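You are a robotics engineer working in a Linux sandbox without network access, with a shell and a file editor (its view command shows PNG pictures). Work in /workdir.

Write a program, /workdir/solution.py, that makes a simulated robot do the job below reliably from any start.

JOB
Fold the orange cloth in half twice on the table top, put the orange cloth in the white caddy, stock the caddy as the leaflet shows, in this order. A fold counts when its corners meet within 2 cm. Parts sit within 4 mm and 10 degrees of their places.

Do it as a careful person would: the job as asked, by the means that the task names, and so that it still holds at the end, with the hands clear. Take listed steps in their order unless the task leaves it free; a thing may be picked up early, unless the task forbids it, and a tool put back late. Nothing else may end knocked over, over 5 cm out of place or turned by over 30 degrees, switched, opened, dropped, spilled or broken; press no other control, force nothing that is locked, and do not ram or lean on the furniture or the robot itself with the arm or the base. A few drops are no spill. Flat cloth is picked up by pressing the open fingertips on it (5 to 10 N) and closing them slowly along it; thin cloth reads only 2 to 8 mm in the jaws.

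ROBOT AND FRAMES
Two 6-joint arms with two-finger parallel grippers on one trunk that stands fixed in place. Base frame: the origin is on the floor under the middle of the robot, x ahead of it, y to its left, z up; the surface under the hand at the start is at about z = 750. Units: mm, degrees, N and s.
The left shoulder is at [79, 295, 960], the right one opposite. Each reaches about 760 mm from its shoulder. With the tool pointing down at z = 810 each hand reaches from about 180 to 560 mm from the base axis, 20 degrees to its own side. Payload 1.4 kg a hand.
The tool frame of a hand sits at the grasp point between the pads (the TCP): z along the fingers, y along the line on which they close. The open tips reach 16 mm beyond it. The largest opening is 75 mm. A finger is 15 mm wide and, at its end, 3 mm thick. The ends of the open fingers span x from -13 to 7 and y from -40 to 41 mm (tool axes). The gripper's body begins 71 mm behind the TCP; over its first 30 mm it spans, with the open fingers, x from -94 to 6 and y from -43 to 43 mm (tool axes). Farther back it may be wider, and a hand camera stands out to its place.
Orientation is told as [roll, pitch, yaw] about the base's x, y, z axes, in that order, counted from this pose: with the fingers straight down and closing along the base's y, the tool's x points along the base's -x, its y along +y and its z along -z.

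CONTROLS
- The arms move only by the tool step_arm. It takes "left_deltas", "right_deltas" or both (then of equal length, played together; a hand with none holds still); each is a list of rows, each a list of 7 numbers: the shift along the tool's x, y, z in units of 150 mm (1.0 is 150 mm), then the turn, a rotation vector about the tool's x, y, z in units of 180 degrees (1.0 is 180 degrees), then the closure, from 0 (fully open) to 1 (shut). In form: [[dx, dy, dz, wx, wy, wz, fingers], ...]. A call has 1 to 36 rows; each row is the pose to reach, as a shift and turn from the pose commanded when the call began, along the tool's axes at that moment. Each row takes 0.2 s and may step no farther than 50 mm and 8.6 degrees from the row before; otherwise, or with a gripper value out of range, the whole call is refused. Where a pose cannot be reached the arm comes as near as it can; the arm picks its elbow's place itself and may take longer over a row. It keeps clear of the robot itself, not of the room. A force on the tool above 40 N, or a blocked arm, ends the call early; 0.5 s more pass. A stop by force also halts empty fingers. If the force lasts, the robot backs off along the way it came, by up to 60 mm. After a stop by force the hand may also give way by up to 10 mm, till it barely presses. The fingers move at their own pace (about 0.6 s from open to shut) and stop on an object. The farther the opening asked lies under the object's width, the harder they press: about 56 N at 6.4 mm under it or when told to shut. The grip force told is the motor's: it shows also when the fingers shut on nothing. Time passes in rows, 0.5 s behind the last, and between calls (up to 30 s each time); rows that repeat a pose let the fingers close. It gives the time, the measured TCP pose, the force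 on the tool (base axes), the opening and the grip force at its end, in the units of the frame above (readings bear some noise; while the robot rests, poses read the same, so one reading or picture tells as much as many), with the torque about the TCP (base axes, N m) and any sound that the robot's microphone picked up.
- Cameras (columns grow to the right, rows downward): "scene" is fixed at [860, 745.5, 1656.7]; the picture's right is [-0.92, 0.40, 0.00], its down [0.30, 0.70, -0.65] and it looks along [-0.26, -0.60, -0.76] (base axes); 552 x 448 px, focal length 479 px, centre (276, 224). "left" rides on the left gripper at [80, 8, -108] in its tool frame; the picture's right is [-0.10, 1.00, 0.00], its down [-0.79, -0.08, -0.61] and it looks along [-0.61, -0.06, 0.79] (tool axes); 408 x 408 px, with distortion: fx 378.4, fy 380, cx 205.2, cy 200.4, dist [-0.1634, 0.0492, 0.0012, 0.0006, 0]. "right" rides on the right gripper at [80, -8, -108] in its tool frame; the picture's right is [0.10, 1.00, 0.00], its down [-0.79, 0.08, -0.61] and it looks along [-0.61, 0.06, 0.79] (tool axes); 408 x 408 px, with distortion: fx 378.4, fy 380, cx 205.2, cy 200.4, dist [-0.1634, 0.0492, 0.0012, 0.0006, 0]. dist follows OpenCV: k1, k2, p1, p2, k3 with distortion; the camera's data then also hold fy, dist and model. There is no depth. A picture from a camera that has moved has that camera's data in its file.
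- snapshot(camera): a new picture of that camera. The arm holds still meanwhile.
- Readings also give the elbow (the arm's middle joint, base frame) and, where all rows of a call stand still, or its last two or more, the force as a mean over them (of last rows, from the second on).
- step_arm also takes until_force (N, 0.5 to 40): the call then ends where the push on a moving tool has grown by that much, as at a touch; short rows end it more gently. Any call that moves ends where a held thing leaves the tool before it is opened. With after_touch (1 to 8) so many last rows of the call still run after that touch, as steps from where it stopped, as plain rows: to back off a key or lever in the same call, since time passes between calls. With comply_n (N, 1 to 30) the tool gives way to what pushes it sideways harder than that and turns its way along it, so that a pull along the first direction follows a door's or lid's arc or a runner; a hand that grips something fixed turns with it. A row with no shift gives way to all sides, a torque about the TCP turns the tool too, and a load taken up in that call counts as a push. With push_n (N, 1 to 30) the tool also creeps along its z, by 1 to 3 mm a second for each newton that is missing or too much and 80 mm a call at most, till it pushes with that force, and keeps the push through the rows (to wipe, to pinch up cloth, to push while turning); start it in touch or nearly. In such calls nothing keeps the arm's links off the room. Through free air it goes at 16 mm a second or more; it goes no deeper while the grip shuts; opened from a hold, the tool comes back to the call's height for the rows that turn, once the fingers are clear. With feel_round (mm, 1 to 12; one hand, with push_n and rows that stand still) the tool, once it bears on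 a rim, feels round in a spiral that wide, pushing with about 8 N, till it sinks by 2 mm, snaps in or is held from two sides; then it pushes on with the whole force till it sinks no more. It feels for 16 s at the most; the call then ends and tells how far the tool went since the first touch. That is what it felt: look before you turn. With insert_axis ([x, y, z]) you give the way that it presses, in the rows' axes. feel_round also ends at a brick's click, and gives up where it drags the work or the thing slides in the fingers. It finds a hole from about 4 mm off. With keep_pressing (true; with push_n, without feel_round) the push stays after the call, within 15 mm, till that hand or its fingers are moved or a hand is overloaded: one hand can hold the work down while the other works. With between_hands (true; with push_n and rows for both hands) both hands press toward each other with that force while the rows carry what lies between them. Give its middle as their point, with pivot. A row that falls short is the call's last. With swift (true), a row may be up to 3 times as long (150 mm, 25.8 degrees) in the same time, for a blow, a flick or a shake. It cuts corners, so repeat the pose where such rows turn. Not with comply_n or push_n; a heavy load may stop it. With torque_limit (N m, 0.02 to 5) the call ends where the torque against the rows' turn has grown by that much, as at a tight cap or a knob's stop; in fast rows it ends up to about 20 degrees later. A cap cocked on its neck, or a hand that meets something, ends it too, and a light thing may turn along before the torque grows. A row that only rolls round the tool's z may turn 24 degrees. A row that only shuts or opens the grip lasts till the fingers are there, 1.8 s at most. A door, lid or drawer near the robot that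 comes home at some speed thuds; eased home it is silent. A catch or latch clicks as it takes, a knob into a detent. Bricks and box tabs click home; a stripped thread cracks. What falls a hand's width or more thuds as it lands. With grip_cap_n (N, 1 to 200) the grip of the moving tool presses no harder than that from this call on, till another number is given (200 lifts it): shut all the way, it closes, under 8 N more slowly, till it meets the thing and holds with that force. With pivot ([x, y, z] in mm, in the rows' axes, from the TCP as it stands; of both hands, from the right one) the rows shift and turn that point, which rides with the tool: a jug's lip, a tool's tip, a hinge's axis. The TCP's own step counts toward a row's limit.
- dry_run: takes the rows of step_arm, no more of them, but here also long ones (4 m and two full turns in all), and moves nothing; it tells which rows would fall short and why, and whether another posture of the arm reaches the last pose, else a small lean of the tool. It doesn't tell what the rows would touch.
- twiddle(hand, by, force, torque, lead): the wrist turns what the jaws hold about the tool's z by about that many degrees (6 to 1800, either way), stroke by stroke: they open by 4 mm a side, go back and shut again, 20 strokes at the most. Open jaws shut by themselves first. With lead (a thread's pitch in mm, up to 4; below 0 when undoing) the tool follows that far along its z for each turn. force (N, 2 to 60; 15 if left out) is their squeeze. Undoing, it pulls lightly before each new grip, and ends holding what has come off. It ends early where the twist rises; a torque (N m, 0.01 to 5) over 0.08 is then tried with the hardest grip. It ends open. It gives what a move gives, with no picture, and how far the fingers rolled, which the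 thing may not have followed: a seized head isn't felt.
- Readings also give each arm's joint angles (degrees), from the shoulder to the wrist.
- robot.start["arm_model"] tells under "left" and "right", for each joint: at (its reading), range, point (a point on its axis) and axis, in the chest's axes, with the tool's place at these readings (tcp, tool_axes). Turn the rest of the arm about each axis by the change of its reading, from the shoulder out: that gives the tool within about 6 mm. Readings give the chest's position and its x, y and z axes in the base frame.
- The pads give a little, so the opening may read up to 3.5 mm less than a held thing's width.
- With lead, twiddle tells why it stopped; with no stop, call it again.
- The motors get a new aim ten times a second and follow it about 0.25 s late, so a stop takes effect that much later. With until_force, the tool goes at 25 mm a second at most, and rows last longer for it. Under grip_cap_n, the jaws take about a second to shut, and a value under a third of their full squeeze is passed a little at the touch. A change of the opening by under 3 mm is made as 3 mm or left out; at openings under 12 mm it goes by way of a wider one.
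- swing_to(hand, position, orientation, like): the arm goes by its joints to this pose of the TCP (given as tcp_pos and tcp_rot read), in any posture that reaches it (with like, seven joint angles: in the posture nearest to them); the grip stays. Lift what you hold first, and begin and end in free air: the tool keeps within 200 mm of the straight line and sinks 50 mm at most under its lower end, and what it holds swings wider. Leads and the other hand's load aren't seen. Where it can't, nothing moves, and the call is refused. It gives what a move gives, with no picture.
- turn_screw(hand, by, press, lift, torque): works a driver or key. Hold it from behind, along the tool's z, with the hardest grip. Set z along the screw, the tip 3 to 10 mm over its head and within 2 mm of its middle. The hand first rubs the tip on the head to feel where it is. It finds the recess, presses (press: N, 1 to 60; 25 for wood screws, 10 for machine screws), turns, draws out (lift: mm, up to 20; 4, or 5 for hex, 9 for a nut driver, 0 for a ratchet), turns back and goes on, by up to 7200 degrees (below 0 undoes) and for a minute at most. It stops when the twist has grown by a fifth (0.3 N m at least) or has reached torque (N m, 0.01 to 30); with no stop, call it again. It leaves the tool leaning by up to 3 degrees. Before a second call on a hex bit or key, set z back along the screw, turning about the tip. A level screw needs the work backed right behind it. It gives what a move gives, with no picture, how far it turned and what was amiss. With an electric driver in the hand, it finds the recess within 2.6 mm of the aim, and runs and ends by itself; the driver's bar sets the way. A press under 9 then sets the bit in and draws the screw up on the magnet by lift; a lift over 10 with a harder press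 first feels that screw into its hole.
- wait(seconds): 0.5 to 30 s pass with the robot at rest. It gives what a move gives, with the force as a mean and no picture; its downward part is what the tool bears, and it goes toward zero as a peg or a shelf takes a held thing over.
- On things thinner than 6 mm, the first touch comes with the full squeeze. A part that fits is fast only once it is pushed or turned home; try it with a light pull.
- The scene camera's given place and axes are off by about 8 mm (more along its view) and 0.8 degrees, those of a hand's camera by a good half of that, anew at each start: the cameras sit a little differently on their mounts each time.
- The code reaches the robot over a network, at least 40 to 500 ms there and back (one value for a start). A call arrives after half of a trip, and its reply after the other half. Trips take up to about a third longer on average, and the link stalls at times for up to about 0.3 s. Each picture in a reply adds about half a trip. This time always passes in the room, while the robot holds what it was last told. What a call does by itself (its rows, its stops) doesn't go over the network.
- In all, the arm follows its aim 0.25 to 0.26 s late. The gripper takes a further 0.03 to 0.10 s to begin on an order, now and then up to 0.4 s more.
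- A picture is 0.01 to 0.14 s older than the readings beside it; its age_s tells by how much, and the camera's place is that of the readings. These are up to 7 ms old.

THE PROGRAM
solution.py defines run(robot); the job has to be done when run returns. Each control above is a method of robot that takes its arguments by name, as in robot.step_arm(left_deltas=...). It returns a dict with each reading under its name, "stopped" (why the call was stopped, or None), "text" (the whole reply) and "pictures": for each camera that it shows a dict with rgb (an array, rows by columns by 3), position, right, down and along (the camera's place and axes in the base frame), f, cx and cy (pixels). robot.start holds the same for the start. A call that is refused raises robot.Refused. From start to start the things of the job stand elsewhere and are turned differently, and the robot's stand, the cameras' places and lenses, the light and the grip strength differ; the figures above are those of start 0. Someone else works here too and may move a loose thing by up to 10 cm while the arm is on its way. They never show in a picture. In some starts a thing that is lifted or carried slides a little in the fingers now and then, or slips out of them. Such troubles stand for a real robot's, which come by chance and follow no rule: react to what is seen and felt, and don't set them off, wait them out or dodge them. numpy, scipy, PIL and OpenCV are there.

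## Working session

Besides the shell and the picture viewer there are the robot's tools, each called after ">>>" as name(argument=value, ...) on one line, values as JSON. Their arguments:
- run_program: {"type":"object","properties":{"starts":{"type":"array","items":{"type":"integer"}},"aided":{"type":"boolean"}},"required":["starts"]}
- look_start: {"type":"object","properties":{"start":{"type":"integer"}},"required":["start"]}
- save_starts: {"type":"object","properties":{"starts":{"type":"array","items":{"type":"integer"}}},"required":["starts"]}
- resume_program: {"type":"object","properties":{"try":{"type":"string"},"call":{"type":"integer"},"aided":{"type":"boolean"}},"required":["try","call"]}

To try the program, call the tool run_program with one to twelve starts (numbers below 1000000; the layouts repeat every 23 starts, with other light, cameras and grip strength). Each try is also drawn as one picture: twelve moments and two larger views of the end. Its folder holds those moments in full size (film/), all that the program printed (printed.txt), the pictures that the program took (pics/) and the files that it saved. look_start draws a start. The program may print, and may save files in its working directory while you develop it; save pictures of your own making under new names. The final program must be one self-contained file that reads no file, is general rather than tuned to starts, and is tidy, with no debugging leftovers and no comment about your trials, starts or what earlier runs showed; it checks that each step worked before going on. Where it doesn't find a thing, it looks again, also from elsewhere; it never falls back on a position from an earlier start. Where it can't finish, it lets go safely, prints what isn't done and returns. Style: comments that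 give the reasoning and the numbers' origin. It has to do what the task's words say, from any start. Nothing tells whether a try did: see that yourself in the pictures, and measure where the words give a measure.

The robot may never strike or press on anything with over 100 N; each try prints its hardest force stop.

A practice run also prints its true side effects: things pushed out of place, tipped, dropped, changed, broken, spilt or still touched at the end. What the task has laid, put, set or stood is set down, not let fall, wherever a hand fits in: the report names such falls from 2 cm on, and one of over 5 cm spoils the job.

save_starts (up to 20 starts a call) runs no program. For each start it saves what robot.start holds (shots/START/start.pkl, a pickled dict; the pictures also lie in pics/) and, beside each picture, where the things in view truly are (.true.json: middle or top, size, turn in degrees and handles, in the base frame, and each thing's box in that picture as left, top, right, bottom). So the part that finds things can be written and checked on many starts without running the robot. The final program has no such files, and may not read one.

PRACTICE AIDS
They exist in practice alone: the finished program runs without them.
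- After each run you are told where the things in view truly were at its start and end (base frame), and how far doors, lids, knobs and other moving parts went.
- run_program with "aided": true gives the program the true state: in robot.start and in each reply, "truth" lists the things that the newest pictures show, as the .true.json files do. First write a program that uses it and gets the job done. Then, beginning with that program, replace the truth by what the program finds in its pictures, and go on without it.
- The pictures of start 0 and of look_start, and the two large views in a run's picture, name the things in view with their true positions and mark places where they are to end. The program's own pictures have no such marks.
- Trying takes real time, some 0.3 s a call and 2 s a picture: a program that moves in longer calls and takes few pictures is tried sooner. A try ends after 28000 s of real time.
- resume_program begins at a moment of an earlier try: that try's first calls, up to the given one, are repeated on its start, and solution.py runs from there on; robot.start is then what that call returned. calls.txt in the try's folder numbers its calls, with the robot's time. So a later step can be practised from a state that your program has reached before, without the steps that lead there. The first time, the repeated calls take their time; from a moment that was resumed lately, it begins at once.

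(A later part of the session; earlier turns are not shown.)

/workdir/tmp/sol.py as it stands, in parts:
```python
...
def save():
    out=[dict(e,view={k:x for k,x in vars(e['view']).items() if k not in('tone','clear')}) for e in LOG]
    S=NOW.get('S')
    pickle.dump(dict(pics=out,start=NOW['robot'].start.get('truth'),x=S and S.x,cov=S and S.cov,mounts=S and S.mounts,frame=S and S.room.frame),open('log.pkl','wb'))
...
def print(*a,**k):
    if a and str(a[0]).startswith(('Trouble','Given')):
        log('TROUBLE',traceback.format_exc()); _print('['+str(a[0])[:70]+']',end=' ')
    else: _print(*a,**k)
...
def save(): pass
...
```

```bash
cd /workdir; cat src/80_stock.py src/90_run.py; cat runs/077_start2718/log.txt | cut -c1-220 | head -120
```

```text
# ------------------------------------------------------------------ stocking the caddy

CADDY_MIDDLE = vec(0, (TRAY_BACK + BLOCK_BACK) / 2, 0)
CADDY_WEIGHT = vec(0, 70, 0)    # about where it bears: the block and the bottles are the heavy end
# The caddy's way (x, y, turn) in the room's frame. It is turned near the edge, where its corners,
# 177 from its middle, clear the things behind the strip.
TURNING = vec((90, 140, 0), (150, 108, -35), (190, 108, -60))


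def at_height_of(pose, other, above):
    """A pose moved straight up or down to `above` mm over another."""
    return at_height(pose[0], other[0][2] + above), pose[1]


class Stocking:
    """The holes are beyond the reach of an upright hand. So the caddy is drawn to the place where the
    cloth lay, with its holes toward the parts, and is put back afterwards."""

    def __init__(self, kit):
        self.kit, self.survey, self.room = kit, kit.survey, kit.room
        self.home = None    # where the caddy was taken from

    def spot(self):
        """The caddy's middle and turn in the room's frame."""
        place, axes = relative(self.room.frame, self.survey.caddy)
        return np.r_[(place + axes @ CADDY_MIDDLE)[:2], heading(axes[:, 0])]

    def pose(self, spots):
        axes = self.room.frame[1] @ about(Z, spots[..., 2])
        return self.room.at(spots[..., 0], spots[..., 1]) - axes @ CADDY_MIDDLE, axes

    def seat(self, part, caddy=None):
        """Where a part's foot belongs."""
        return carried(caddy or self.survey.caddy, vec(HOLE_X[self.kit.parts.index(part)], HOLE_Y, BLOCK_TOP - HOLE_DEPTH))

    def follow(self):
        for part in self.kit.seated:
            self.kit.note(part, (self.seat(part), np.eye(3)))

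    def locate(self, arm):
        """Looks for the caddy around where it is thought to be."""
        views = []
        for attempt in range(4):
            views.append(self.survey.look(arm, self.survey.caddy_corners(), 320 + 50 * attempt, earlier=views))
            view = views[-1].without(self.kit.balls())
            if self.survey.see_caddy(view, 30):
                return self.follow()
            score, spot = spot_caddy(view)    # someone may have moved it
            if score > 0.58 or attempt == 1:
                self.survey.guess(self.survey.CADDY, spot if score > 0.58 else self.survey.x[self.survey.CADDY],
                                  np.diag(vec(20, 20, 6) ** 2))
                self.follow()
                if self.survey.see_caddy(views[-1].without(self.kit.balls()), 48):
                    return self.follow()
        raise Trouble("the caddy was lost from sight")

    def wall_grip(self, spots):
        """The arm and the grip on one of the tray's walls, in the caddy's frame, that suit the whole way."""
        side = CADDY_HALF - WALL / 2
        walls = np.array([*[(s * side, y, 90) for s in (-1, 1) for y in range(-75, 60, 20)],
                          *[(x, TRAY_BACK + WALL / 2, 0) for x in range(-100, 101, 25)]])
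        grips = grid(range(len(walls)), (0, 180), range(-35, 46, 5))
        walls = walls[grips[:, 0].astype(int)]
        # The fingertips end 4 mm above the tray's floor.
        local = placed(np.c_[walls[:, :2], np.full(len(walls), TRAY_FLOOR + 7)], tool(walls[:, 2] + grips[:, 1], grips[:, 2]))
        riders = [part.name for part in self.kit.seated]
        # Drawn along a line that passes far from its weight, the caddy twists the soft wrist and stays behind.
        poses = self.pose(spots)
        steps = np.einsum("ni,nij->nj", np.diff(poses[0] + poses[1] @ CADDY_WEIGHT, axis=0), poses[1][1:])
        levers = np.cross(local[0][:, None] - CADDY_WEIGHT, unit(steps))[..., 2]
        best = (np.inf, None, None)
        for arm in self.kit.arms:
            rooms = np.min([joint_room(arm.joints(compose(self.pose(spot), local))) for spot in spots], 0)
            tried = np.argsort(-rooms.min(1))[:150]
            costs = (np.maximum(20 - rooms[tried], 0) ** 2).sum(1) / 100 + 1000 * (rooms[tried].min(1) < 2)
            costs += ((levers[tried] / 60) ** 2).mean(1)
            but = ("caddy", self.room.other(arm).side)
            for i, spot in enumerate(spots):
                poses = compose(self.pose(spot), chosen(local, tried))
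                costs += self.room.strain(arm, poses, 26, (*but, *riders, "cloth") if i else but) / (len(spots) if i else 1)
            if costs.min() < best[0]:
                best = costs.min(), arm, chosen(local, tried[costs.argmin()])
        if best[0] > 500:
            raise Trouble("no hand can draw the caddy")
        return best[1:]

    def draw(self, marks):
        """Slides the caddy through these spots by a wall of its tray."""
        for attempt in range(3):
            way = np.vstack([self.spot(), marks])
            way[0, 2] = way[1, 2] + wrap(way[0, 2] - way[1, 2])
            spots = np.vstack([np.linspace(a, b, int(max(norm(b - a) / 25, 2)), endpoint=False)
                               for a, b in zip(way[:-1], way[1:])] + [way[-1]])
            arm, local = self.wall_grip(spots)
            self.room.park(self.room.other(arm))
            self.room.travel(arm, shifted(compose(self.survey.caddy, local), 55 * Z), opening=FULL_GAP)
            if not self.survey.see_caddy(self.survey.picture(arm).without(self.kit.balls()), 18):
                self.locate(arm)
                self.room.travel(arm, shifted(compose(self.survey.caddy, local), 55 * Z))
            self.home = self.spot() if self.home is None else self.home
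            grasp = compose(self.survey.caddy, local)
            arm.move(shifted(grasp, 22 * Z), speed=100, opening=26)
            arm.move(grasp, speed=50)
            grip({arm: [0] * 2}, grip_cap_n=200)
            if 0.8 < arm.gap < 9 and apart(arm.pose, grasp)[0] < 7:
                path = [compose(self.pose(spot), local) for spot in spots[1:]]
                if not arm.move(*path, speed=70, free=False):
                    for _ in range(2):    # the soft arm lags behind: pull on by as much
                        arm.move(path[-1], speed=40, free=False, onward=True)
                arm.relax()
            place, axes = compose(arm.pose, inverted(local))
            moved = compose((place, axes), inverted(self.survey.caddy))
            self.survey.guess(self.survey.CADDY, np.r_[place[:2], heading(axes[:, 0])], np.diag(vec(12, 12, 5) ** 2))
            self.follow()
            if "cloth" in self.room.things:
                self.room.things["cloth"][:, :2] = carried(moved, self.room.things["cloth"][:, :3])[:, :2]
            grip({arm: [24] * 2})
            arm.move(shifted(arm.pose, 20 * Z), shifted(arm.pose, 60 * Z), speed=100)
            self.locate(arm)
            off = self.spot() - marks[-1]
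            if norm(off[:2]) < 24 + 8 * attempt and abs(wrap(off[2])) < 12:
                return
            # Go on with the mark after the one that it has got to.
            marks = marks[min(norm(way - self.spot()).argmin(), len(marks) - 1):]
        raise Trouble("the caddy could not be drawn to its place")

    def bring(self):
        # The parts' board reaches up to 140 mm to the left of the brush.
        lefts = self.room.local(self.kit.balls()[:, :3])[:, 0] - self.kit.balls()[:, 3]
        limit = min(lefts.min() - 18, self.room.local(self.kit.parts[-1].pose[0])[0] - 140)
        self.draw(np.vstack([TURNING, (np.clip(limit - CADDY_HALF, 200, 300), 140, -90)]))

    def put_back(self):
        self.draw(np.vstack([TURNING[::-1], self.home]))

    def sight_seat(self, part, view, pose, guess, search):
        """A part's seat as this very picture shows it, which is free of the arm's errors; or None. It is
        within `search` mm of `guess`, and the part is at `pose`."""
        caddy, eye, seat = self.survey.caddy, view.pose[0], self.seat(part)
        points, tangents = caddy_edges((eye - caddy[0]) @ caddy[1], 3)
        points, tangents = carried(caddy, points), tangents @ caddy[1].T
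        useful = (norm(points - seat - HOLE_DEPTH * Z) < 60) & ~part.covers(points, eye, pose)
        for other in self.kit.others(part):
            useful &= ~other.covers(points, eye)
        spots, steps = view.across(points, tangents)
        useful &= view.shows(spots)
        points, steps = points[useful], steps[useful]
        if len(points) < 15:
            return None
        white, shifts = view.tone.min(2), guess - seat + grid(*[range(-search, search + 1)] * 2, [0])
        (du, dv), tried = slopes(white, 2.0), view.project(points + shifts[:, None])
        score = np.clip(pick(du, tried) * steps[:, 0] + pick(dv, tried) * steps[:, 1], -0.1, 0.4).sum(1)
        shift, image = shifts[score.argmax()], cv2.GaussianBlur(white, (0, 0), 0.9)
        for reach in (4, 2.5):
            found, weight = view.edges(image, view.project(points + shift), steps, reach, lambda d: d / 0.5)
            shift, miss, _ = robust_fit(lambda x: ((view.project(points + x) - found) * steps).sum(1) * weight,
                                        shift, reach / 3, (guess - seat, vec(search, search, 0.1) / 2))
        good = (weight > 0.4) & (abs(miss) < 1.2)
        return seat + shift if good.sum() > max(12, 0.35 * len(points)) else None

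    def insert(self):
        """Sets the held part into its hole. Returns where the hole was seen."""
        kit, arm, part = self.kit, self.kit.arm, self.kit.part
        for back in (0, 65, 0):    # a hand that leans far sees the hole only from farther back
            pose = kit.setting(self.seat(part))
            aside = back * unit(at_height(compose(pose, self.survey.mounts[arm.side])[0] - self.seat(part), 0))
            self.room.travel(arm, shifted(pose, (HOLE_DEPTH + 40) * Z + aside), speed=170)
            view = self.survey.picture(arm)
            kit.in_hand(view)
            foot = self.sight_seat(part, view, kit.held, self.seat(part), 12)
            if foot is not None:
                break
            if back:
                self.locate(arm)
        else:
            foot = self.seat(part)    # as the caddy was just seen from above
        if back:
            self.room.travel(arm, shifted(kit.setting(foot, pose), (HOLE_DEPTH + 40) * Z), speed=170)
        arm.move(shifted(kit.setting(foot, pose), (HOLE_DEPTH + 20) * Z), speed=50)
        felt = False
        for attempt in range(6):
            view = self.survey.picture(arm)
            kit.in_hand(view, felt)
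            seen = self.sight_seat(part, view, kit.held, foot, 4)
            foot = foot if seen is None else seen
            pose = kit.setting(foot, pose)
            # After two misses the fault is not chance, and the places around are tried.
            self.hover(foot + (HOLE_DEPTH + 7) * Z + 2.5 * toward(90 * attempt) * (attempt > 1), pose)
            arm.move(at_height_of(arm.pose, pose, HOLE_DEPTH - 11), speed=25, free=False, onward=True)
            if (arm.pose[0] - pose[0])[2] < HOLE_DEPTH - 6:
                # The hole leads now: go straight down from where it has put the hand, rocking if it jams.
                down = at_height_of(arm.pose, pose, -6)
                arm.move(down, speed=35, free=False, onward=True)
                for depth in (2, 8):
                    if (arm.pose[0] - pose[0])[2] > 4:
                        arm.move(*[shifted(down, 3 * toward(a) - depth * Z) for a in range(0, 400, 60)],
                                 shifted(down, -depth * Z), speed=30, free=False)
                if (arm.pose[0] - pose[0])[2] < 14:
                    return foot
            if (arm.pose[0] - pose[0])[2] > HOLE_DEPTH - 12:
                # It stands on the rim, which tells how deep it is in the grip.
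                kit.holding(relative(arm.pose, (at_height(kit.held[0], foot[2] + HOLE_DEPTH - 1), kit.held[1])))
                felt = True
            arm.move(at_height_of(arm.pose, kit.setting(foot, pose), HOLE_DEPTH + 14), speed=40, free=False)
        raise Trouble(f"the {part.name} does not enter its hole")

    def hover(self, point, pose):
        """Brings the held part's foot from above to a point. The rim's chamfer catches it from 3 mm off,
        and the sticking joints scatter as much, so the hand comes down anew until it is well within."""
        arm, drift = self.kit.arm, np.zeros(3)
        for attempt in range(12):
            aim = self.kit.setting(point - drift, pose)
            arm.move(shifted(aim, 13 * Z), aim, speed=45, free=False)
            miss = self.kit.held[0] - point
            if norm(miss[:2]) < 1.2 + 0.12 * attempt and miss[2] > -5:
                break
            drift += 0.6 * miss

    def sits(self, part, view, guess):
        """Whether a picture shows a part down in its hole; None if it cannot tell."""
        foot = self.sight_seat(part, view, (guess, np.eye(3)), guess, 3)
        foot = guess if foot is None else foot
        pose, share = part.fit(view, (foot, np.eye(3)), (1.5, 1.5, 12, 2, 2), self.kit.others(part), HOLE_DEPTH + 1)
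        return None if share < 0 else share > SEEN and norm(pose[0] - foot) < 9

    def stock(self, part):
        kit = self.kit
        if kit.part is None:
            if part.pose is None:
                kit.find([part], 420)
            if norm((part.pose[0] - self.seat(part))[:2]) < 15 and part.upright:    # it has got there after all
                kit.seated.append(part)
                return self.follow()
            if not part.upright and not part.slim:
                kit.clear(part)
            goals, heights = [(self.seat(part), np.eye(3))], (GRIP_HEIGHTS[part.name],)
            if not part.upright and kit.plan(part, goals, heights) is None:
                kit.lay_out(part, lambda: kit.plan(part, goals, heights))
            kit.take(part, goals, heights)
        foot = self.insert()
        if not self.sits(part, kit.release(), foot):
            kit.note(part, None)
            raise Trouble(f"the {part.name} does not sit in its hole")
        kit.seated.append(part)
        self.follow()


# ------------------------------------------------------------------ the job

class Job:
    """The steps in their order, each checked, and tried again where it has gone wrong."""

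    def __init__(self, robot):
        self.survey = Survey(robot)
        self.room, self.kit = self.survey.room, Kit(self.survey)
        self.cloth, self.stocking = Cloth(self.kit), Stocking(self.kit)
        # A picture that shows too little can also upset a fit.
        self.mishaps = Trouble, robot.Refused, ValueError, cv2.error
        self.undone = ["first fold", "second fold", "cloth in the caddy",
                       *[f"{part.name} in its hole" for part in self.kit.parts]]

    def attempt(self, step, part=None, tries=5):
        """Runs a step, which may concern a part, until it succeeds or has had its tries."""
        trouble = None
        for _ in range(tries):
            try:
                if trouble is not None:
                    self.recover(trouble, part)
                return step() if part is None else step(part)
            except self.mishaps as new:
                print(f"Trouble: {new}")
                trouble = new
        raise trouble

    def recover(self, trouble, part):
        kit = self.kit
        self.cloth.after_trouble()
        kit.after_trouble()
        if isinstance(trouble, Crowded):
            kit.seek_places()
        if kit.part is not None and (kit.part is not part or isinstance(trouble, Awkward)):
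            kit.set_down(kit.free_spots(kit.part))
        if isinstance(trouble, Cramped):
            kit.make_room(part)

    def clear_cloth(self):
        """Takes the bottles off the cloth and out of the hands' way."""
        kit = self.kit
        for part in sorted(kit.parts, key=lambda part: self.room.local(part.pose[0])[0]):
            if not part.slim and (part.upright or self.room.local(part.balls()[:, :3])[:, 0].min() < CLOTH_END):
                try:
                    self.attempt(kit.clear, part)
                except self.mishaps:
                    if part.pose is None or not part.upright:    # one that stands can be worked round
                        raise

    def fold_and_put_in(self):
        cloth, room = self.cloth, self.room
        # The parts topple at a touch, and so they do when their board is pushed.
        room.berth, room.boxes["board"] = 8, [box(room.frame, (420, TABLE_END), (5, 260), (0, BOARD))]
        self.attempt(cloth.first_fold, tries=3)
        self.undone.remove("first fold")
        self.attempt(cloth.second_fold, tries=2)
        if self.attempt(cloth.corners_meet):
            self.undone.remove("second fold")
        self.attempt(lambda: self.stocking.locate(cloth.hands[LEFT]))
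        self.attempt(cloth.put_in, tries=2)
        if not self.attempt(cloth.is_in):
            raise Trouble("the cloth does not lie in the tray")
        self.undone.remove("cloth in the caddy")
        room.berth = 0
        del room.boxes["board"]

    def each(self, step, parts, tries):
        """Runs a step for each part. Those that fail have a second turn, when the others are out of their way."""
        for _ in range(2):
            failed = []
            for part in parts:
                try:
                    self.attempt(step, part, tries)
                except self.mishaps:
                    failed.append(part)
                    self.let_go()
            parts = failed if len(failed) < len(parts) else []

    def stock(self):
        kit = self.kit
        # Until the caddy is drawn there, the cloth's place gives room to turn a lying bottle round.
        kit.cloth_is_gone()
        self.each(kit.clear, [part for part in kit.parts[::-1] if not part.slim and not part.upright], 4)
        self.undone.append("caddy back in its place")
        self.attempt(self.stocking.bring)
        self.each(self.stocking.stock, kit.parts, 6)
        self.undone = [step for step in self.undone if step not in [f"{part.name} in its hole" for part in kit.seated]]
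        self.attempt(self.stocking.put_back)
        self.undone.remove("caddy back in its place")

    def work(self):
        self.attempt(self.survey.begin, tries=2)
        self.attempt(self.kit.begin, tries=2)
        self.clear_cloth()
        self.fold_and_put_in()
        self.stock()

    def let_go(self):
        """Sets down whatever a hand still holds."""
        self.attempt(lambda: self.recover(None, None), tries=3)

    def withdraw(self):
        self.let_go()
        for arm in self.kit.arms:
            self.attempt(lambda: self.room.park(arm), tries=2)


def run(robot):
    job = Job(robot)
    for stage in (job.work, job.withdraw):
        try:
            stage()
        except job.mishaps as trouble:
            print(f"Given up: {trouble}")
    print("Not done: " + ", ".join(job.undone) if job.undone else "The job is done.")
   3.4 c3 vantage True 0.02s
   3.4 c3 route (14, np.float64(0.0)) 0.00s
   6.9 c4   go l 12 [ 495.5  194.1 1026. ] e [-2.9  0.7  0.2] [-0.6  0.3  0.2] F [-3.7  1.4 -1.6] gap 75.0  
   6.9 c5 PIC 0 left begin
   6.9 c5 vantage True 0.02s
   6.9 c5 route (12, np.float64(0.0)) 0.00s
   9.9 c6   go l 9 [637.9 227.4 916.1] e [-1.6  0.2  0.2] [-0.4  0.   0.5] F [-4.7  0.1 -2. ] gap 75.0  
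   9.9 c7 PIC 1 left calibrate
   9.9 c7 vantage True 0.02s
   9.9 c7 route (37, np.float64(0.0)) 0.00s
  16.0 c8   go l 25 [ 415.1   40.1 1107.5] e [-0.5 -0.1 -2.3] [ 0.6  0.3 -0.4] F [ 1.  -1.1  1.7] gap 75.0  
  16.0 c9 PIC 2 left calibrate
  16.0 c9 see_caddy True 0.16s
  16.0 c9 see_caddy True 0.15s
  16.0 c9 see_caddy True 0.14s
  16.0 c9 vantage True 0.03s
  16.0 c9 route (5, np.float64(0.0)) 0.00s
  19.0 c10   go l 6 [333.8  76.  221.9] e [ 0.9 -1.4  3.1] [-0.1 -0.3 -0. ] F [-2.4  1.2 -1.9] gap 75.0  
  19.0 c11 PIC 3 left begin
  19.0 c11 see_edge True 0.32s
  19.0 c11 route (26, np.float64(0.0)) 0.00s
  23.2 c12   go l 14 [ 104.6 -350.6  235.7] e [ 2.2 -0.9  1.4] [-0.4 -0.4  0.4] F [1.2 1.  1.4] gap 75.0  
  23.2 c12 vantage True 0.03s
  23.2 c12 route (16, np.float64(0.0)) 0.00s
  27.8 c13   go r 19 [326.6 236.4 350.7] e [-1.5  0.3 -0.7] [0.1 0.3 0.2] F [-2.  -2.3 -3.3] gap 75.0  
  27.8 c14 PIC 4 right calibrate
  27.8 c14 vantage True 0.03s
  27.8 c14 route (33, np.float64(0.0)) 0.00s
  33.8 c15   go r 25 [290.4  50.1 349.7] e [-1.6  1.  -3.1] [-0.4 -0.   0.6] F [1.1 1.6 1.9] gap 75.0  
  33.8 c16 PIC 5 right calibrate
  33.8 c16 vantage True 0.03s
  33.8 c16 route (1, np.float64(0.0)) 0.00s
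  35.3 c17   go r 2 [289.9  50.5 349.9] e [-1.   1.1 -2.9] [-0.   0.3 -0.1] F [-1.8 -0.5 -2. ] gap 75.0  
  35.3 c18 PIC 6 right calibrate
  35.3 c18 see_caddy True 0.14s
  35.3 c18 see_caddy True 0.14s
  35.3 c18 see_caddy True 0.13s
  35.3 c18 vantage True 0.03s
  35.3 c18 route (10, np.float64(0.0)) 0.00s
  38.9 c19   go r 9 [603.   68.3 247.6] e [ 1.3 -2.   0.1] [ 0.  -0.6 -0.3] F [0.9 1.2 0.4] gap 75.0  
  38.9 c20 PIC 7 right begin
  38.9 c20 vantage True 0.04s
  38.9 c20 route (22, np.float64(0.0)) 0.00s
  44.0 c21   go r 20 [611.2 153.9 248.3] e [ 1.7  0.6 -3.6] [-0.1  0.6 -0.4] F [-0.4 -0.2  1.1] gap 75.0  
  44.0 c22 PIC 8 right begin
  44.0 c22 ## check spray 0.42 [578.1 163.4   0. ] [-0.5  0.3 -3. ] 0.0 0.0s
  44.0 c22 ## check spray 0.44 [578.1 160.3   0. ] [-2.8  2.5 -3. ] 0.0 0.0s
  44.0 c22 ## check spray 0.07 [549.7 241.   18.5] [-2.  1.  0.] 3.0 0.0s
  44.0 c22 ## check spray -1.0 [549.1 243.2  18.5] [0. 0. 0.] 3.0 0.0s
  44.0 c22 ## check refill bottle 0.16 [387.2 126.6   3. ] [6.5 8.8 0. ] 3.0 0.0s
  44.0 c22 ## check refill bottle 0.07 [398.5 126.5   3. ] [-1.4  0.7  0. ] 3.0 0.0s
  44.0 c22 ## check refill bottle 0.71 [435.6 123.2  18. ] [ 3.3 -2.5 -3. ] 0.0 0.0s
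  44.0 c22 ## check refill bottle 0.55 [435.5 124.6  18. ] [ 4.4 -3.4 -3. ] 0.0 0.0s
  44.0 c22 ## check water bottle 0.61 [516.2 125.7   6. ] [-3.1 -0.   3. ] 6.0 0.0s
  44.0 c22 ## check water bottle 0.56 [515.8 127.3   6. ] [-1.8 -0.8  3. ] 6.0 0.0s
  44.0 c22 ## check water bottle 0.14 [558.5  94.3  21. ] [-3.8 -0.5  0. ] 3.0 0.0s
  44.0 c22 ## check water bottle 0.08 [550.2  97.5  21. ] [4.2 3.3 0. ] 3.0 0.0s
  44.0 c22 ## check funnel 0.89 [493.8 215.8   6. ] [-5.6  0.2  3. ] 6.0 0.0s
  44.0 c22 ## check funnel 1.0 [493.6 217.3   6. ] [-4.5 -0.7  3. ] 6.0 0.0s
  44.0 c22 ## check brush 0.82 [558.9 217.1   6. ] [-2.7  1.4  3. ] 6.0 0.0s
  44.0 c22 ## check brush 0.74 [557.9 219.    6. ] [-0.7  0.8  3. ] 6.0 0.0s
  44.0 c22 ## parts (array([578.1, 161.8,   0. ]), array([0., 0., 1.])) (array([435.5, 123.9,  18. ]), array([0.7, 0.7, 0. ])) (array([516. , 126.5,   6. ]), array([0., 0., 1.])) (array([493.7, 216.5,   6. ]), array([0.,
  44.0 c22 @@ found
  44.0 c22 ## plan refill bottle ('left', 55, array([-0., -7., 57.]), array([610.1, 119.9,   0. ])) 0.2s
  44.0 c22 ## plan refill bottle ('left', 55, array([-0., -7., 57.]), array([610.1, 119.9,   0. ])) 0.2s
  44.0 c22 route (19, np.float64(0.0)) 0.00s
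  49.7 c23   go l 16 [356.5 124.8  68.3] e [-3.2 -2.6  2.5] [-0.  -0.6 -0.8] F [-2.1  0.6  1.1] gap 75.0  
  49.7 c24 PIC 9 left clear
  49.7 c24 ## check refill bottle 0.8 [433.1 124.   21.5] [1.7 1.7 3.5] 3.5 0.1s
  51.6 c25   go l 4 [379.7 119.7  23.3] e [-4.5  0.7 -7.6] [ 0.4  0.6 -0. ] F [ 1.4 -0.8 -0.2] gap 54.0  
  52.7 c26   go l 2 [386.5 123.3  17.9] e [0.4 0.9 1.8] [-0.1 -0.1  0. ] F [ 0.3 -0.2  0.8] gap 54.0  
  54.6 c27   grip [('l', 0, 34.5)] {'grip_cap_n': 45} 
  56.5 c28   go l 6 [387.1 119.5  50.7] e [ -2.9   2.3 -10.3] [0.6 0.9 0.2] F [-0.6  0.1 -1.4] gap 34.5  
  56.5 c28 route (28, np.float64(0.0)) 0.07s
  56.5 c28 route (17, np.float64(0.0)) 0.00s
  61.2 c29   go r 19 [782.9 300.2 233.9] e [ 0.7  0.6 -0.4] [0.3 0.1 0.5] F [ 0.3  2.2 -1.2] gap 75.0  
  61.2 c29 route (28, np.float64(0.0)) 0.10s
  68.2 c30   go l 31 [612.  121.7  85.5] e [ 0.6  2.7 -0.6] [1.3 0.4 0.5] F [ 0.2 -0.8 -0.5] gap 34.5  
  69.3 c31   go l 2 [612.2 121.   68.9] e [-0.1  3.  -2.2] [1.4 0.4 0.3] F [1.5 0.4 0.5] gap 34.5  
  69.3 c32 PIC 10 left clear
  69.3 c32 ## in_hand True [39.6  0.  44.8] -128.7 [613.5 122.   21.7] 0.1s
  72.1 c33   go l 8 [610.8 124.2  46. ] e [ 2.6 -2.2  5.5] [-1.2 -0.8 -0.1] F [0.5 0.9 3.2] gap 34.5  
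  73.2 c34   go l 2 [611.  124.8  46.2] e [ 0.2 -0.5  0.2] [-0.1 -0.1 -0.1] F [-0.3  1.4  1.4] gap 34.5  
  74.8 c35   grip [('l', np.float64(48.0), 47.5)]  
  76.5 c36   go l 5 [592.  109.7  65.3] e [-0.1 -3.4 -2.2] [-0.1  0.  -0.4] F [ 0.3 -2.8 -1.2] gap 47.5  
  78.0 c37   go l 4 [574.7  95.8  85.8] e [-0.  -1.9  2.3] [-0.6 -0.2 -0.2] F [ 0.4 -2.6 -1.4] gap 68.5  
  78.0 c38 PIC 11 left set_down
  78.0 c38 ## check refill bottle 0.71 [610.4 126.5   6. ] [ 0.8 -0.8  6. ] 6.0 0.1s
  78.0 c38 @@ clear
  78.0 c38 ## choose 506.5 0.4s
  78.0 c38 ## choose 38309.9 0.4s
  78.0 c38 ## choose 307.9 0.3s
  78.0 c38 ## choose 38996.4 0.4s
  78.0 c38 ## choose 216.2 0.4s
  78.0 c38 ## choose 38314.9 0.4s
  78.0 c38 ## plan_turn 40.0 216.2 -1 left [50. 10.  1.] [ 30. -10.  -1.] 2.3s
  78.0 c38 ## choose 211.6 0.3s
  78.0 c38 ## choose 40031.9 0.4s
  78.0 c38 ## choose 44.0 0.3s
  78.0 c38 ## choose 38949.2 0.3s
  78.0 c38 ## choose 15.4 0.3s
  78.0 c38 ## choose 38201.0 0.4s
  78.0 c38 ## plan_turn 40.0 15.4 1 left [ 30. -20.  -1.] [70. 20.  1.] 2.2s
  78.0 c38 vantage True 0.05s
  78.0 c38 route (18, np.float64(0.5)) 0.01s
  86.5 c39   go l 13 [258.6 -19.6 182.9] e [ 0.1 -0.5 -2.3] [-0.3  0.1  0. ] F [-3.1  1.3 -1.6] gap 74.5  
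  86.5 c40 PIC 12 left measure
  86.5 c40 see_edge True 0.01s
  86.5 c40 corner (-1,) [161.4  41.9]
  86.5 c40 corner (1,) None
  86.5 c40 vantage True 0.04s
  86.5 c40 route (14, np.float64(0.0)) 0.00s
  89.6 c41   go l 10 [377.7 -23.5 192.2] e [ 3.9 -3.   2.1] [-1.  -0.6 -0.8] F [ 1.1 -0.9  0.3] gap 74.5  
  89.6 c42 PIC 13 left measure
  89.6 c42 see_edge True 0.02s
  89.6 c42 corner (-1,) [160.4  43. ]
  89.6 c42 corner (1,) [409.9  39.6]
  89.6 c42 ## measure [160.4  43.  409.9  39.6]  0.2s
  89.6 c42 ## choose 0.0 0.2s
  89.6 c42 route (20, np.float64(0.0)) 0.00s
```

View /workdir/runs/077_start2718/film.png

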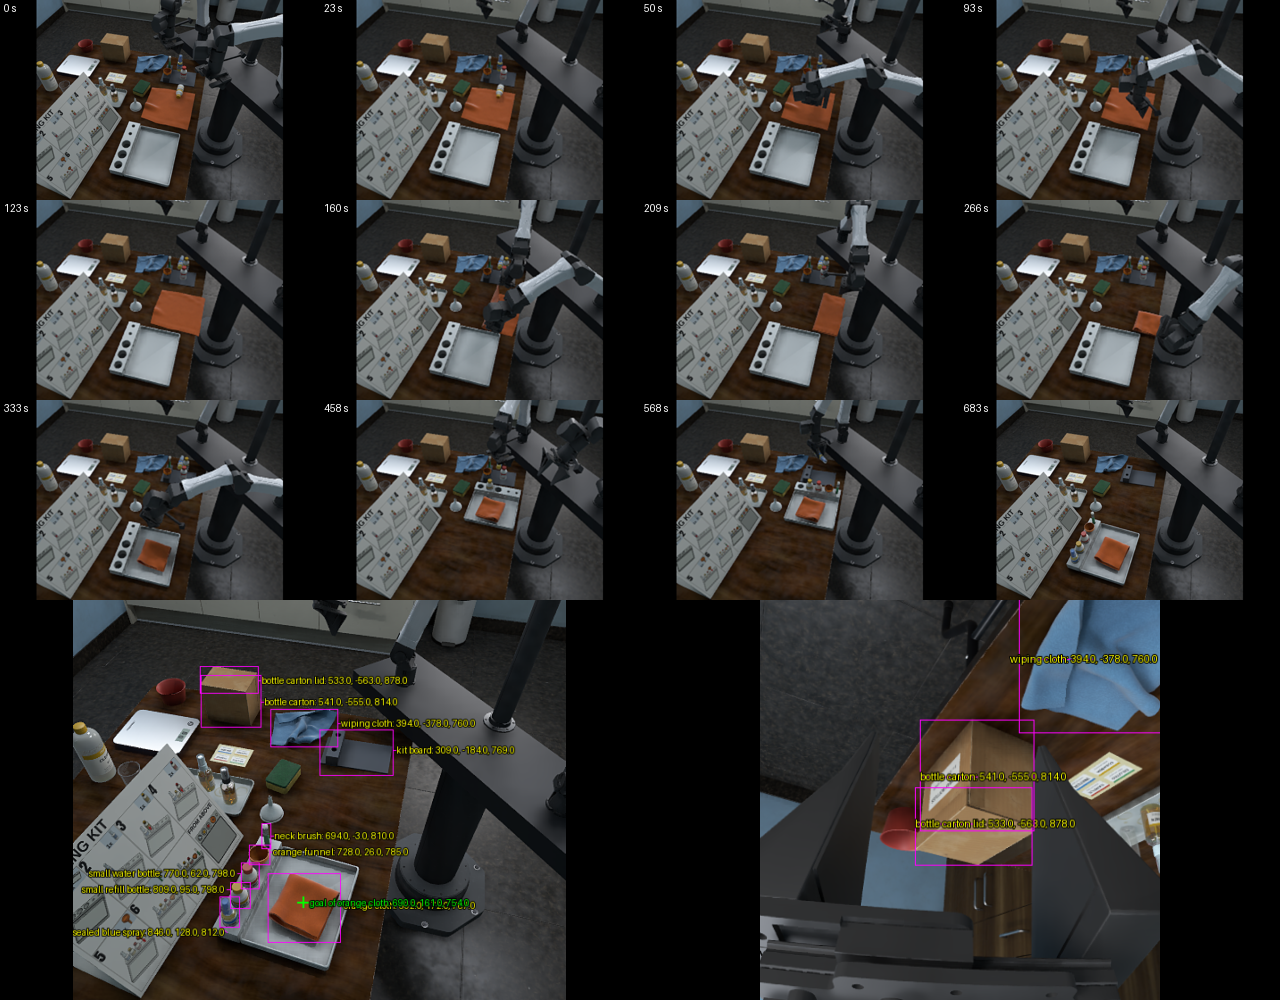

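```bash
cd /workdir; ls runs/077_start2718/film runs/077_start2718/pics | head -80; python -c "
from PIL import Image
import glob
fs=sorted(glob.glob('runs/077_start2718/film/*.png'))
print(fs, Image.open(fs[0]).size)
W=Image.new('RGB',(4*400,3*400))
for i,f in enumerate(fs[:12]):
    im=Image.open(f).convert('RGB'); w,h=im.size
    c=im.crop((int(w*.45),int(h*.2),int(w*.45)+int(w*.24),int(h*.2)+int(w*.24))).resize((400,400),Image.LANCZOS)
    W.paste(c,((i%4)*400,(i//4)*400))
W.save('tmp/z1.png')
"
```

```text
runs/077_start2718/film:
00_0s.png
01_23s.png
02_50s.png
03_93s.png
04_123s.png
05_160s.png
06_209s.png
07_266s.png
08_333s.png
09_458s.png
10_568s.png
11_683s.png

runs/077_start2718/pics:
000_left.json
000_left.png
000_right.json
000_right.png
000_scene.json
000_scene.png
003_scene.json
003_scene.png
005_left.json
005_left.png
008_left.json
008_left.png
011_left.json
011_left.png
013_left.json
013_left.png
017_right.json
017_right.png
020_right.json
020_right.png
022_right.json
022_right.png
025_right.json
025_right.png
028_right.json
028_right.png
031_left.json
031_left.png
041_left.json
041_left.png
048_left.json
048_left.png
051_left.json
051_left.png
053_left.json
053_left.png
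058_left.json
058_left.png
059_right.json
059_right.png
073_left.json
073_left.png
077_left.json
077_left.png
078_right.json
078_right.png
090_left.json
090_left.png
091_right.json
091_right.png
100_left.json
100_left.png
102_left.json
102_left.png
106_left.json
106_left.png
107_right.json
107_right.png
117_left.json
117_left.png
120_left.json
120_left.png
122_left.json
122_left.png
124_left.json
['runs/077_start2718/film/00_0s.png', 'runs/077_start2718/film/01_23s.png', 'runs/077_start2718/film/02_50s.png', 'runs/077_start2718/film/03_93s.png', 'runs/077_start2718/film/04_123s.png', 'runs/077_start2718/film/05_160s.png', 'runs/077_start2718/film/06_209s.png', 'runs/077_start2718/film/07_266s.png', 'runs/077_start2718/film/08_333s.png', 'runs/077_start2718/film/09_458s.png', 'runs/077_start2718/film/10_568s.png', 'runs/077_start2718/film/11_683s.png'] (640, 400)
```

View /workdir/tmp/z1.png

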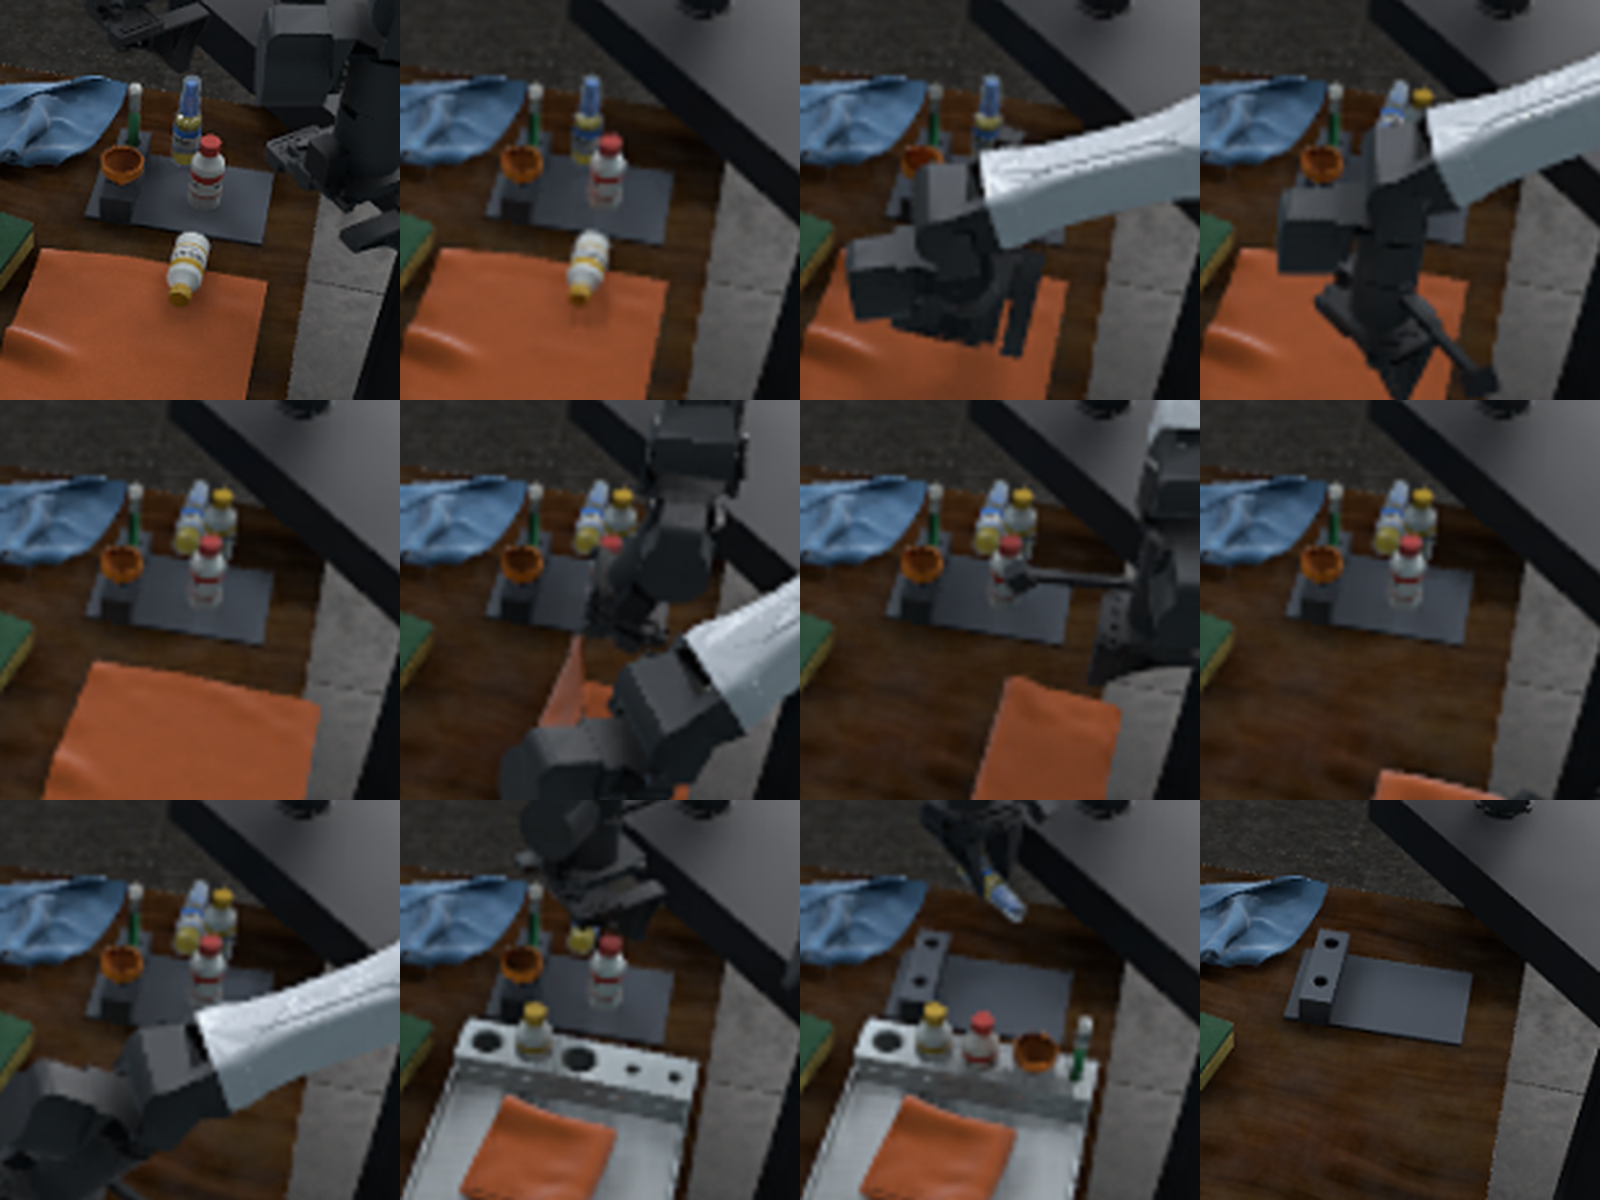

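```bash
cd /workdir; python -c "
from PIL import Image
fs=['runs/077_start2718/pics/%s.png'%n for n in ['025_right','028_right','031_left','041_left','048_left','051_left']]
W=Image.new('RGB',(3*408,2*408))
for i,f in enumerate(fs):
    W.paste(Image.open(f).convert('RGB'),((i%3)*408,(i//3)*408))
W.save('tmp/z1.png')
"; sed -n 20,48p runs/077_start2718/calls.txt | cut -c1-200; sed -n 60,226p src/20_arm.py
```

```text
20 39.1 s snapshot
21 44.0 s step_arm
22 44.2 s snapshot
23 49.7 s step_arm
24 49.9 s snapshot
25 51.6 s step_arm
26 52.7 s step_arm
27 54.6 s step_arm
28 56.5 s step_arm
29 61.2 s step_arm
30 68.2 s step_arm
31 69.3 s step_arm
32 69.5 s snapshot
33 72.1 s step_arm
34 73.2 s step_arm
35 74.8 s step_arm
36 76.5 s step_arm
37 78.0 s step_arm
38 78.2 s snapshot
39 86.5 s step_arm
40 86.7 s snapshot
41 89.6 s step_arm
42 89.8 s snapshot
43 93.4 s step_arm
44 99.8 s step_arm
45 100.0 s snapshot
46 100.4 s snapshot
47 102.8 s step_arm
48 105.6 s step_arm
        def get(name):
            return reply[f"{self.side}_{name}"]
        self.reading = vec(*get("tcp_pos")), from_rpy(get("tcp_rot"))
        self.force, self.gap = vec(*get("wrist_force")), get("finger_gap")

    @property
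    def q(self):
        return inverse(self.side, self.reading)

    @property
    def pose(self):
        return flawed(self.side, self.q - BACKLASH * self.lead, self.flaws)

    def joints(self, pose, least_bend=-np.inf):
        """The motor angles that truly give this pose."""
        joint, tool_shift, tool_turn, base_shift, base_turn = np.split(self.flaws, FLAW_GROUPS)
        back = turn(-base_turn)
        axes = back @ pose[1] @ turn(-tool_turn)
        place = TURRET[self.side] + (pose[0] - TURRET[self.side] - base_shift) @ back.T - axes @ tool_shift
        return inverse(self.side, (place, axes), least_bend) - joint

    def bearing(self, point):
        return heading(point - TURRET[self.side])

    def commands(self, path, onward=False):
        """The poses to command so that the joints, trailing by their play, follow the path. If it goes
        `onward` the way the joints have come, they keep their present trail, which is more exact."""
        middle, half = self.play.T
        trail = inverse(self.side, self.command) - self.q
        self.lead = np.clip((trail - middle) / half, -1, 1)
        before, aims = self.q - BACKLASH * self.lead, []
        for pose, q in zip(path, np.clip(self.joints(stacked(path), 10), JOINT_LOW - 3, JOINT_HIGH + 1)):
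            if apart(flawed(self.side, q, self.flaws), pose)[0] > 30:
                raise Trouble(f"the {self.side} arm cannot reach {pose[0].round()}")
            if not onward:
                self.lead = np.clip(self.lead + (q - before) / 0.1, -1, 1)
                trail = middle + self.lead * half
            aims.append(q + trail + self.lead * BACKLASH)
            before = q
        return list(zip(*forward(self.side, np.array(aims))))

    def learn(self, q_before):
        """Kalman step: a joint that has just moved freely trails by one half of its play. One that
        sticks although it trails by more shows that the play is wider."""
        trail = inverse(self.side, self.command) - self.q
        travel = abs(self.q - q_before)
        self.play_cov += np.eye(2) * 0.003 * min(1 + travel.max() / 8, 4)
        stuck = self.lead * (trail - self.play[:, 0]) > self.play[:, 1] + 0.2
        for j in np.flatnonzero(((travel > 0.2) | stuck) & (abs(self.lead) > 0.99)):
            h = vec(1, self.lead[j])
            # Stick and slip scatter it by 0.2 degrees; after a fast move the joint is still creeping.
            noise = 0.04 + (travel[j] / 25) ** 2
            gain = self.play_cov[j] @ h / (h @ self.play_cov[j] @ h + noise)
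            self.play[j] += gain * (trail[j] - h @ self.play[j])
            self.play_cov[j] -= np.outer(gain, h @ self.play_cov[j])
        self.play[:, 1] = np.clip(self.play[:, 1], 0.4 * JOINT_PLAY, 2 * JOINT_PLAY)

    def row(self, command, opening):
        place, axes = self.command
        return np.r_[axes.T @ (command[0] - place) / 150, turn_of(axes.T @ command[1]) / 180,
                     np.clip(1 - opening / FULL_GAP, 0, 1)].tolist()

    def move(self, *poses, speed=200, opening=None, free=True, **options):
        """Goes through the poses at `speed` mm/s. Returns why it was stopped, or None."""
        if opening is not None:
            self.opening = opening
        return glide({self: poses}, speed, free, **options)

    def arc(self, start, goal):
        """Poses on the way on which every joint turns evenly; it stays within reach if its ends do."""
        a, b = self.joints(start, 10), self.joints(goal, 10)
        return list(zip(*flawed(self.side, np.linspace(a, b, int(abs(b - a).max() / 5) + 2)[1:], self.flaws)))

    def settle(self, pose, within=1.0, tries=2):
        for _ in range(tries):
            mm, deg = apart(self.pose, pose)
            if mm < within and deg < 0.6 * within:
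                break
            self.move(pose, speed=60)

    def relax(self):
        """Ends a push where the hand has got to, so that it does not spring on when it comes free."""
        self.move(self.pose, speed=60, free=False)

    def leaning(self, pose, point, force):
        """The pose to aim at so that the hand, held at `pose`, pushes with `force` at `point` (tool axes).
        Aiming straight into the table instead would make the soft wrist skid."""
        q = self.joints(pose, 10)

        def place(q):
            return carried(flawed(self.side, q, self.flaws), point)

        torques = force @ jacobian(place, q)[1] * np.degrees(1e-3)
        return flawed(self.side, np.clip(q + JOINT_GIVE * torques, JOINT_LOW, JOINT_HIGH), self.flaws)

    def swing(self, pose):
        """A move by the joints. Its aim is absolute, so it also makes the command known exactly."""
        q_before, q = self.q, self.joints(pose)
        self.lead = np.sign(q - q_before)
        command = forward(self.side, q + self.play[:, 0] + self.lead * self.play[:, 1])
        self.take(self.robot.swing_to(hand=self.side, position=command[0].tolist(),
                                      orientation=to_rpy(command[1]).tolist()))
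        self.command = command
        self.learn(q_before)

    def start_anew(self):
        """Rows count from the robot's own command, which is lost track of where a joint has met its end.
        A swing on the spot sets it again; what was learnt of the play meanwhile is void."""
        self.play, self.play_cov = first_play()
        with suppress(self.robot.Refused):
            self.swing(flawed(self.side, np.clip(self.q, JOINT_LOW + 5, JOINT_HIGH - 5), self.flaws))


def drive(paths, free=True, onward=False, openings=None, **options):
    """Plays equally long paths, given by arm, as may be an opening for each pose. Returns why they were
    stopped, or None."""
    arms = list(paths)
    q_before = [arm.q for arm in arms]
    rows, numbers = [tuple(arm.command for arm in arms)], [0]
    for number, goal in enumerate(zip(*[arm.commands(paths[arm], onward) for arm in arms])):
        last = rows[-1]
        n = int(max(max(mm / ROW_MM, deg / ROW_DEG) for mm, deg in map(apart, last, goal))) + 1
        rows += [tuple(blend(a, b, k / n) for a, b in zip(last, goal)) for k in range(1, n + 1)]
        numbers += [number] * n
    for first in range(1, len(rows), MAX_ROWS):
        part = rows[first:first + MAX_ROWS]
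        deltas = {arm.side + "_deltas": [] for arm in arms}
        for i, arm in enumerate(arms):
            for row, number in zip(part, numbers[first:]):
                arm.opening = openings[arm][number] if openings else arm.opening
                deltas[arm.side + "_deltas"].append(arm.row(row[i], arm.opening))
        reply = arms[0].robot.step_arm(**deltas, **options)
        stopped = reply["stopped"] or ("out of reach" if "out of reach" in reply["text"] else None)
        for i, arm in enumerate(arms):
            arm.take(reply)
            arm.command = part[-1][i]
            if stopped and "measured one" in stopped:
                arm.command = arm.reading
            elif stopped:
                # The command then rests on the rows' way, level with the tool.
                way = [r[i] for r in rows[first - 1:first + MAX_ROWS]]
                way = [blend(a, b, s) for a, b in zip(way[:-1], way[1:]) for s in np.linspace(0, 1, 12)]
                arm.command = min(way, key=lambda pose: np.dot(apart(pose, arm.reading), (1, 0.3)))
                arm.play_cov[:, 0, 0] += 0.3
        if stopped:
            return stopped
    if free:
        for arm, q in zip(arms, q_before):
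            arm.learn(q)
    return None


def glide(ways, speed, free=True, **options):
    """Takes each arm through its poses, all in step."""
    return drive(dict(zip(ways, sample([[arm.pose, *way] for arm, way in ways.items()], speed))), free, **options)


def grip(openings, **options):
    """Plays a row for each opening, given by arm, and leaves the arms' commands as they are."""
    deltas = {arm.side + "_deltas": [arm.row(arm.command, o) for o in rows] for arm, rows in openings.items()}
    reply = next(iter(openings)).robot.step_arm(**deltas, **options)
    for arm, rows in openings.items():
        arm.take(reply)
        arm.opening = rows[-1]
        if reply["stopped"]:
            arm.command, arm.opening = arm.reading, arm.gap
    return reply["stopped"]
```

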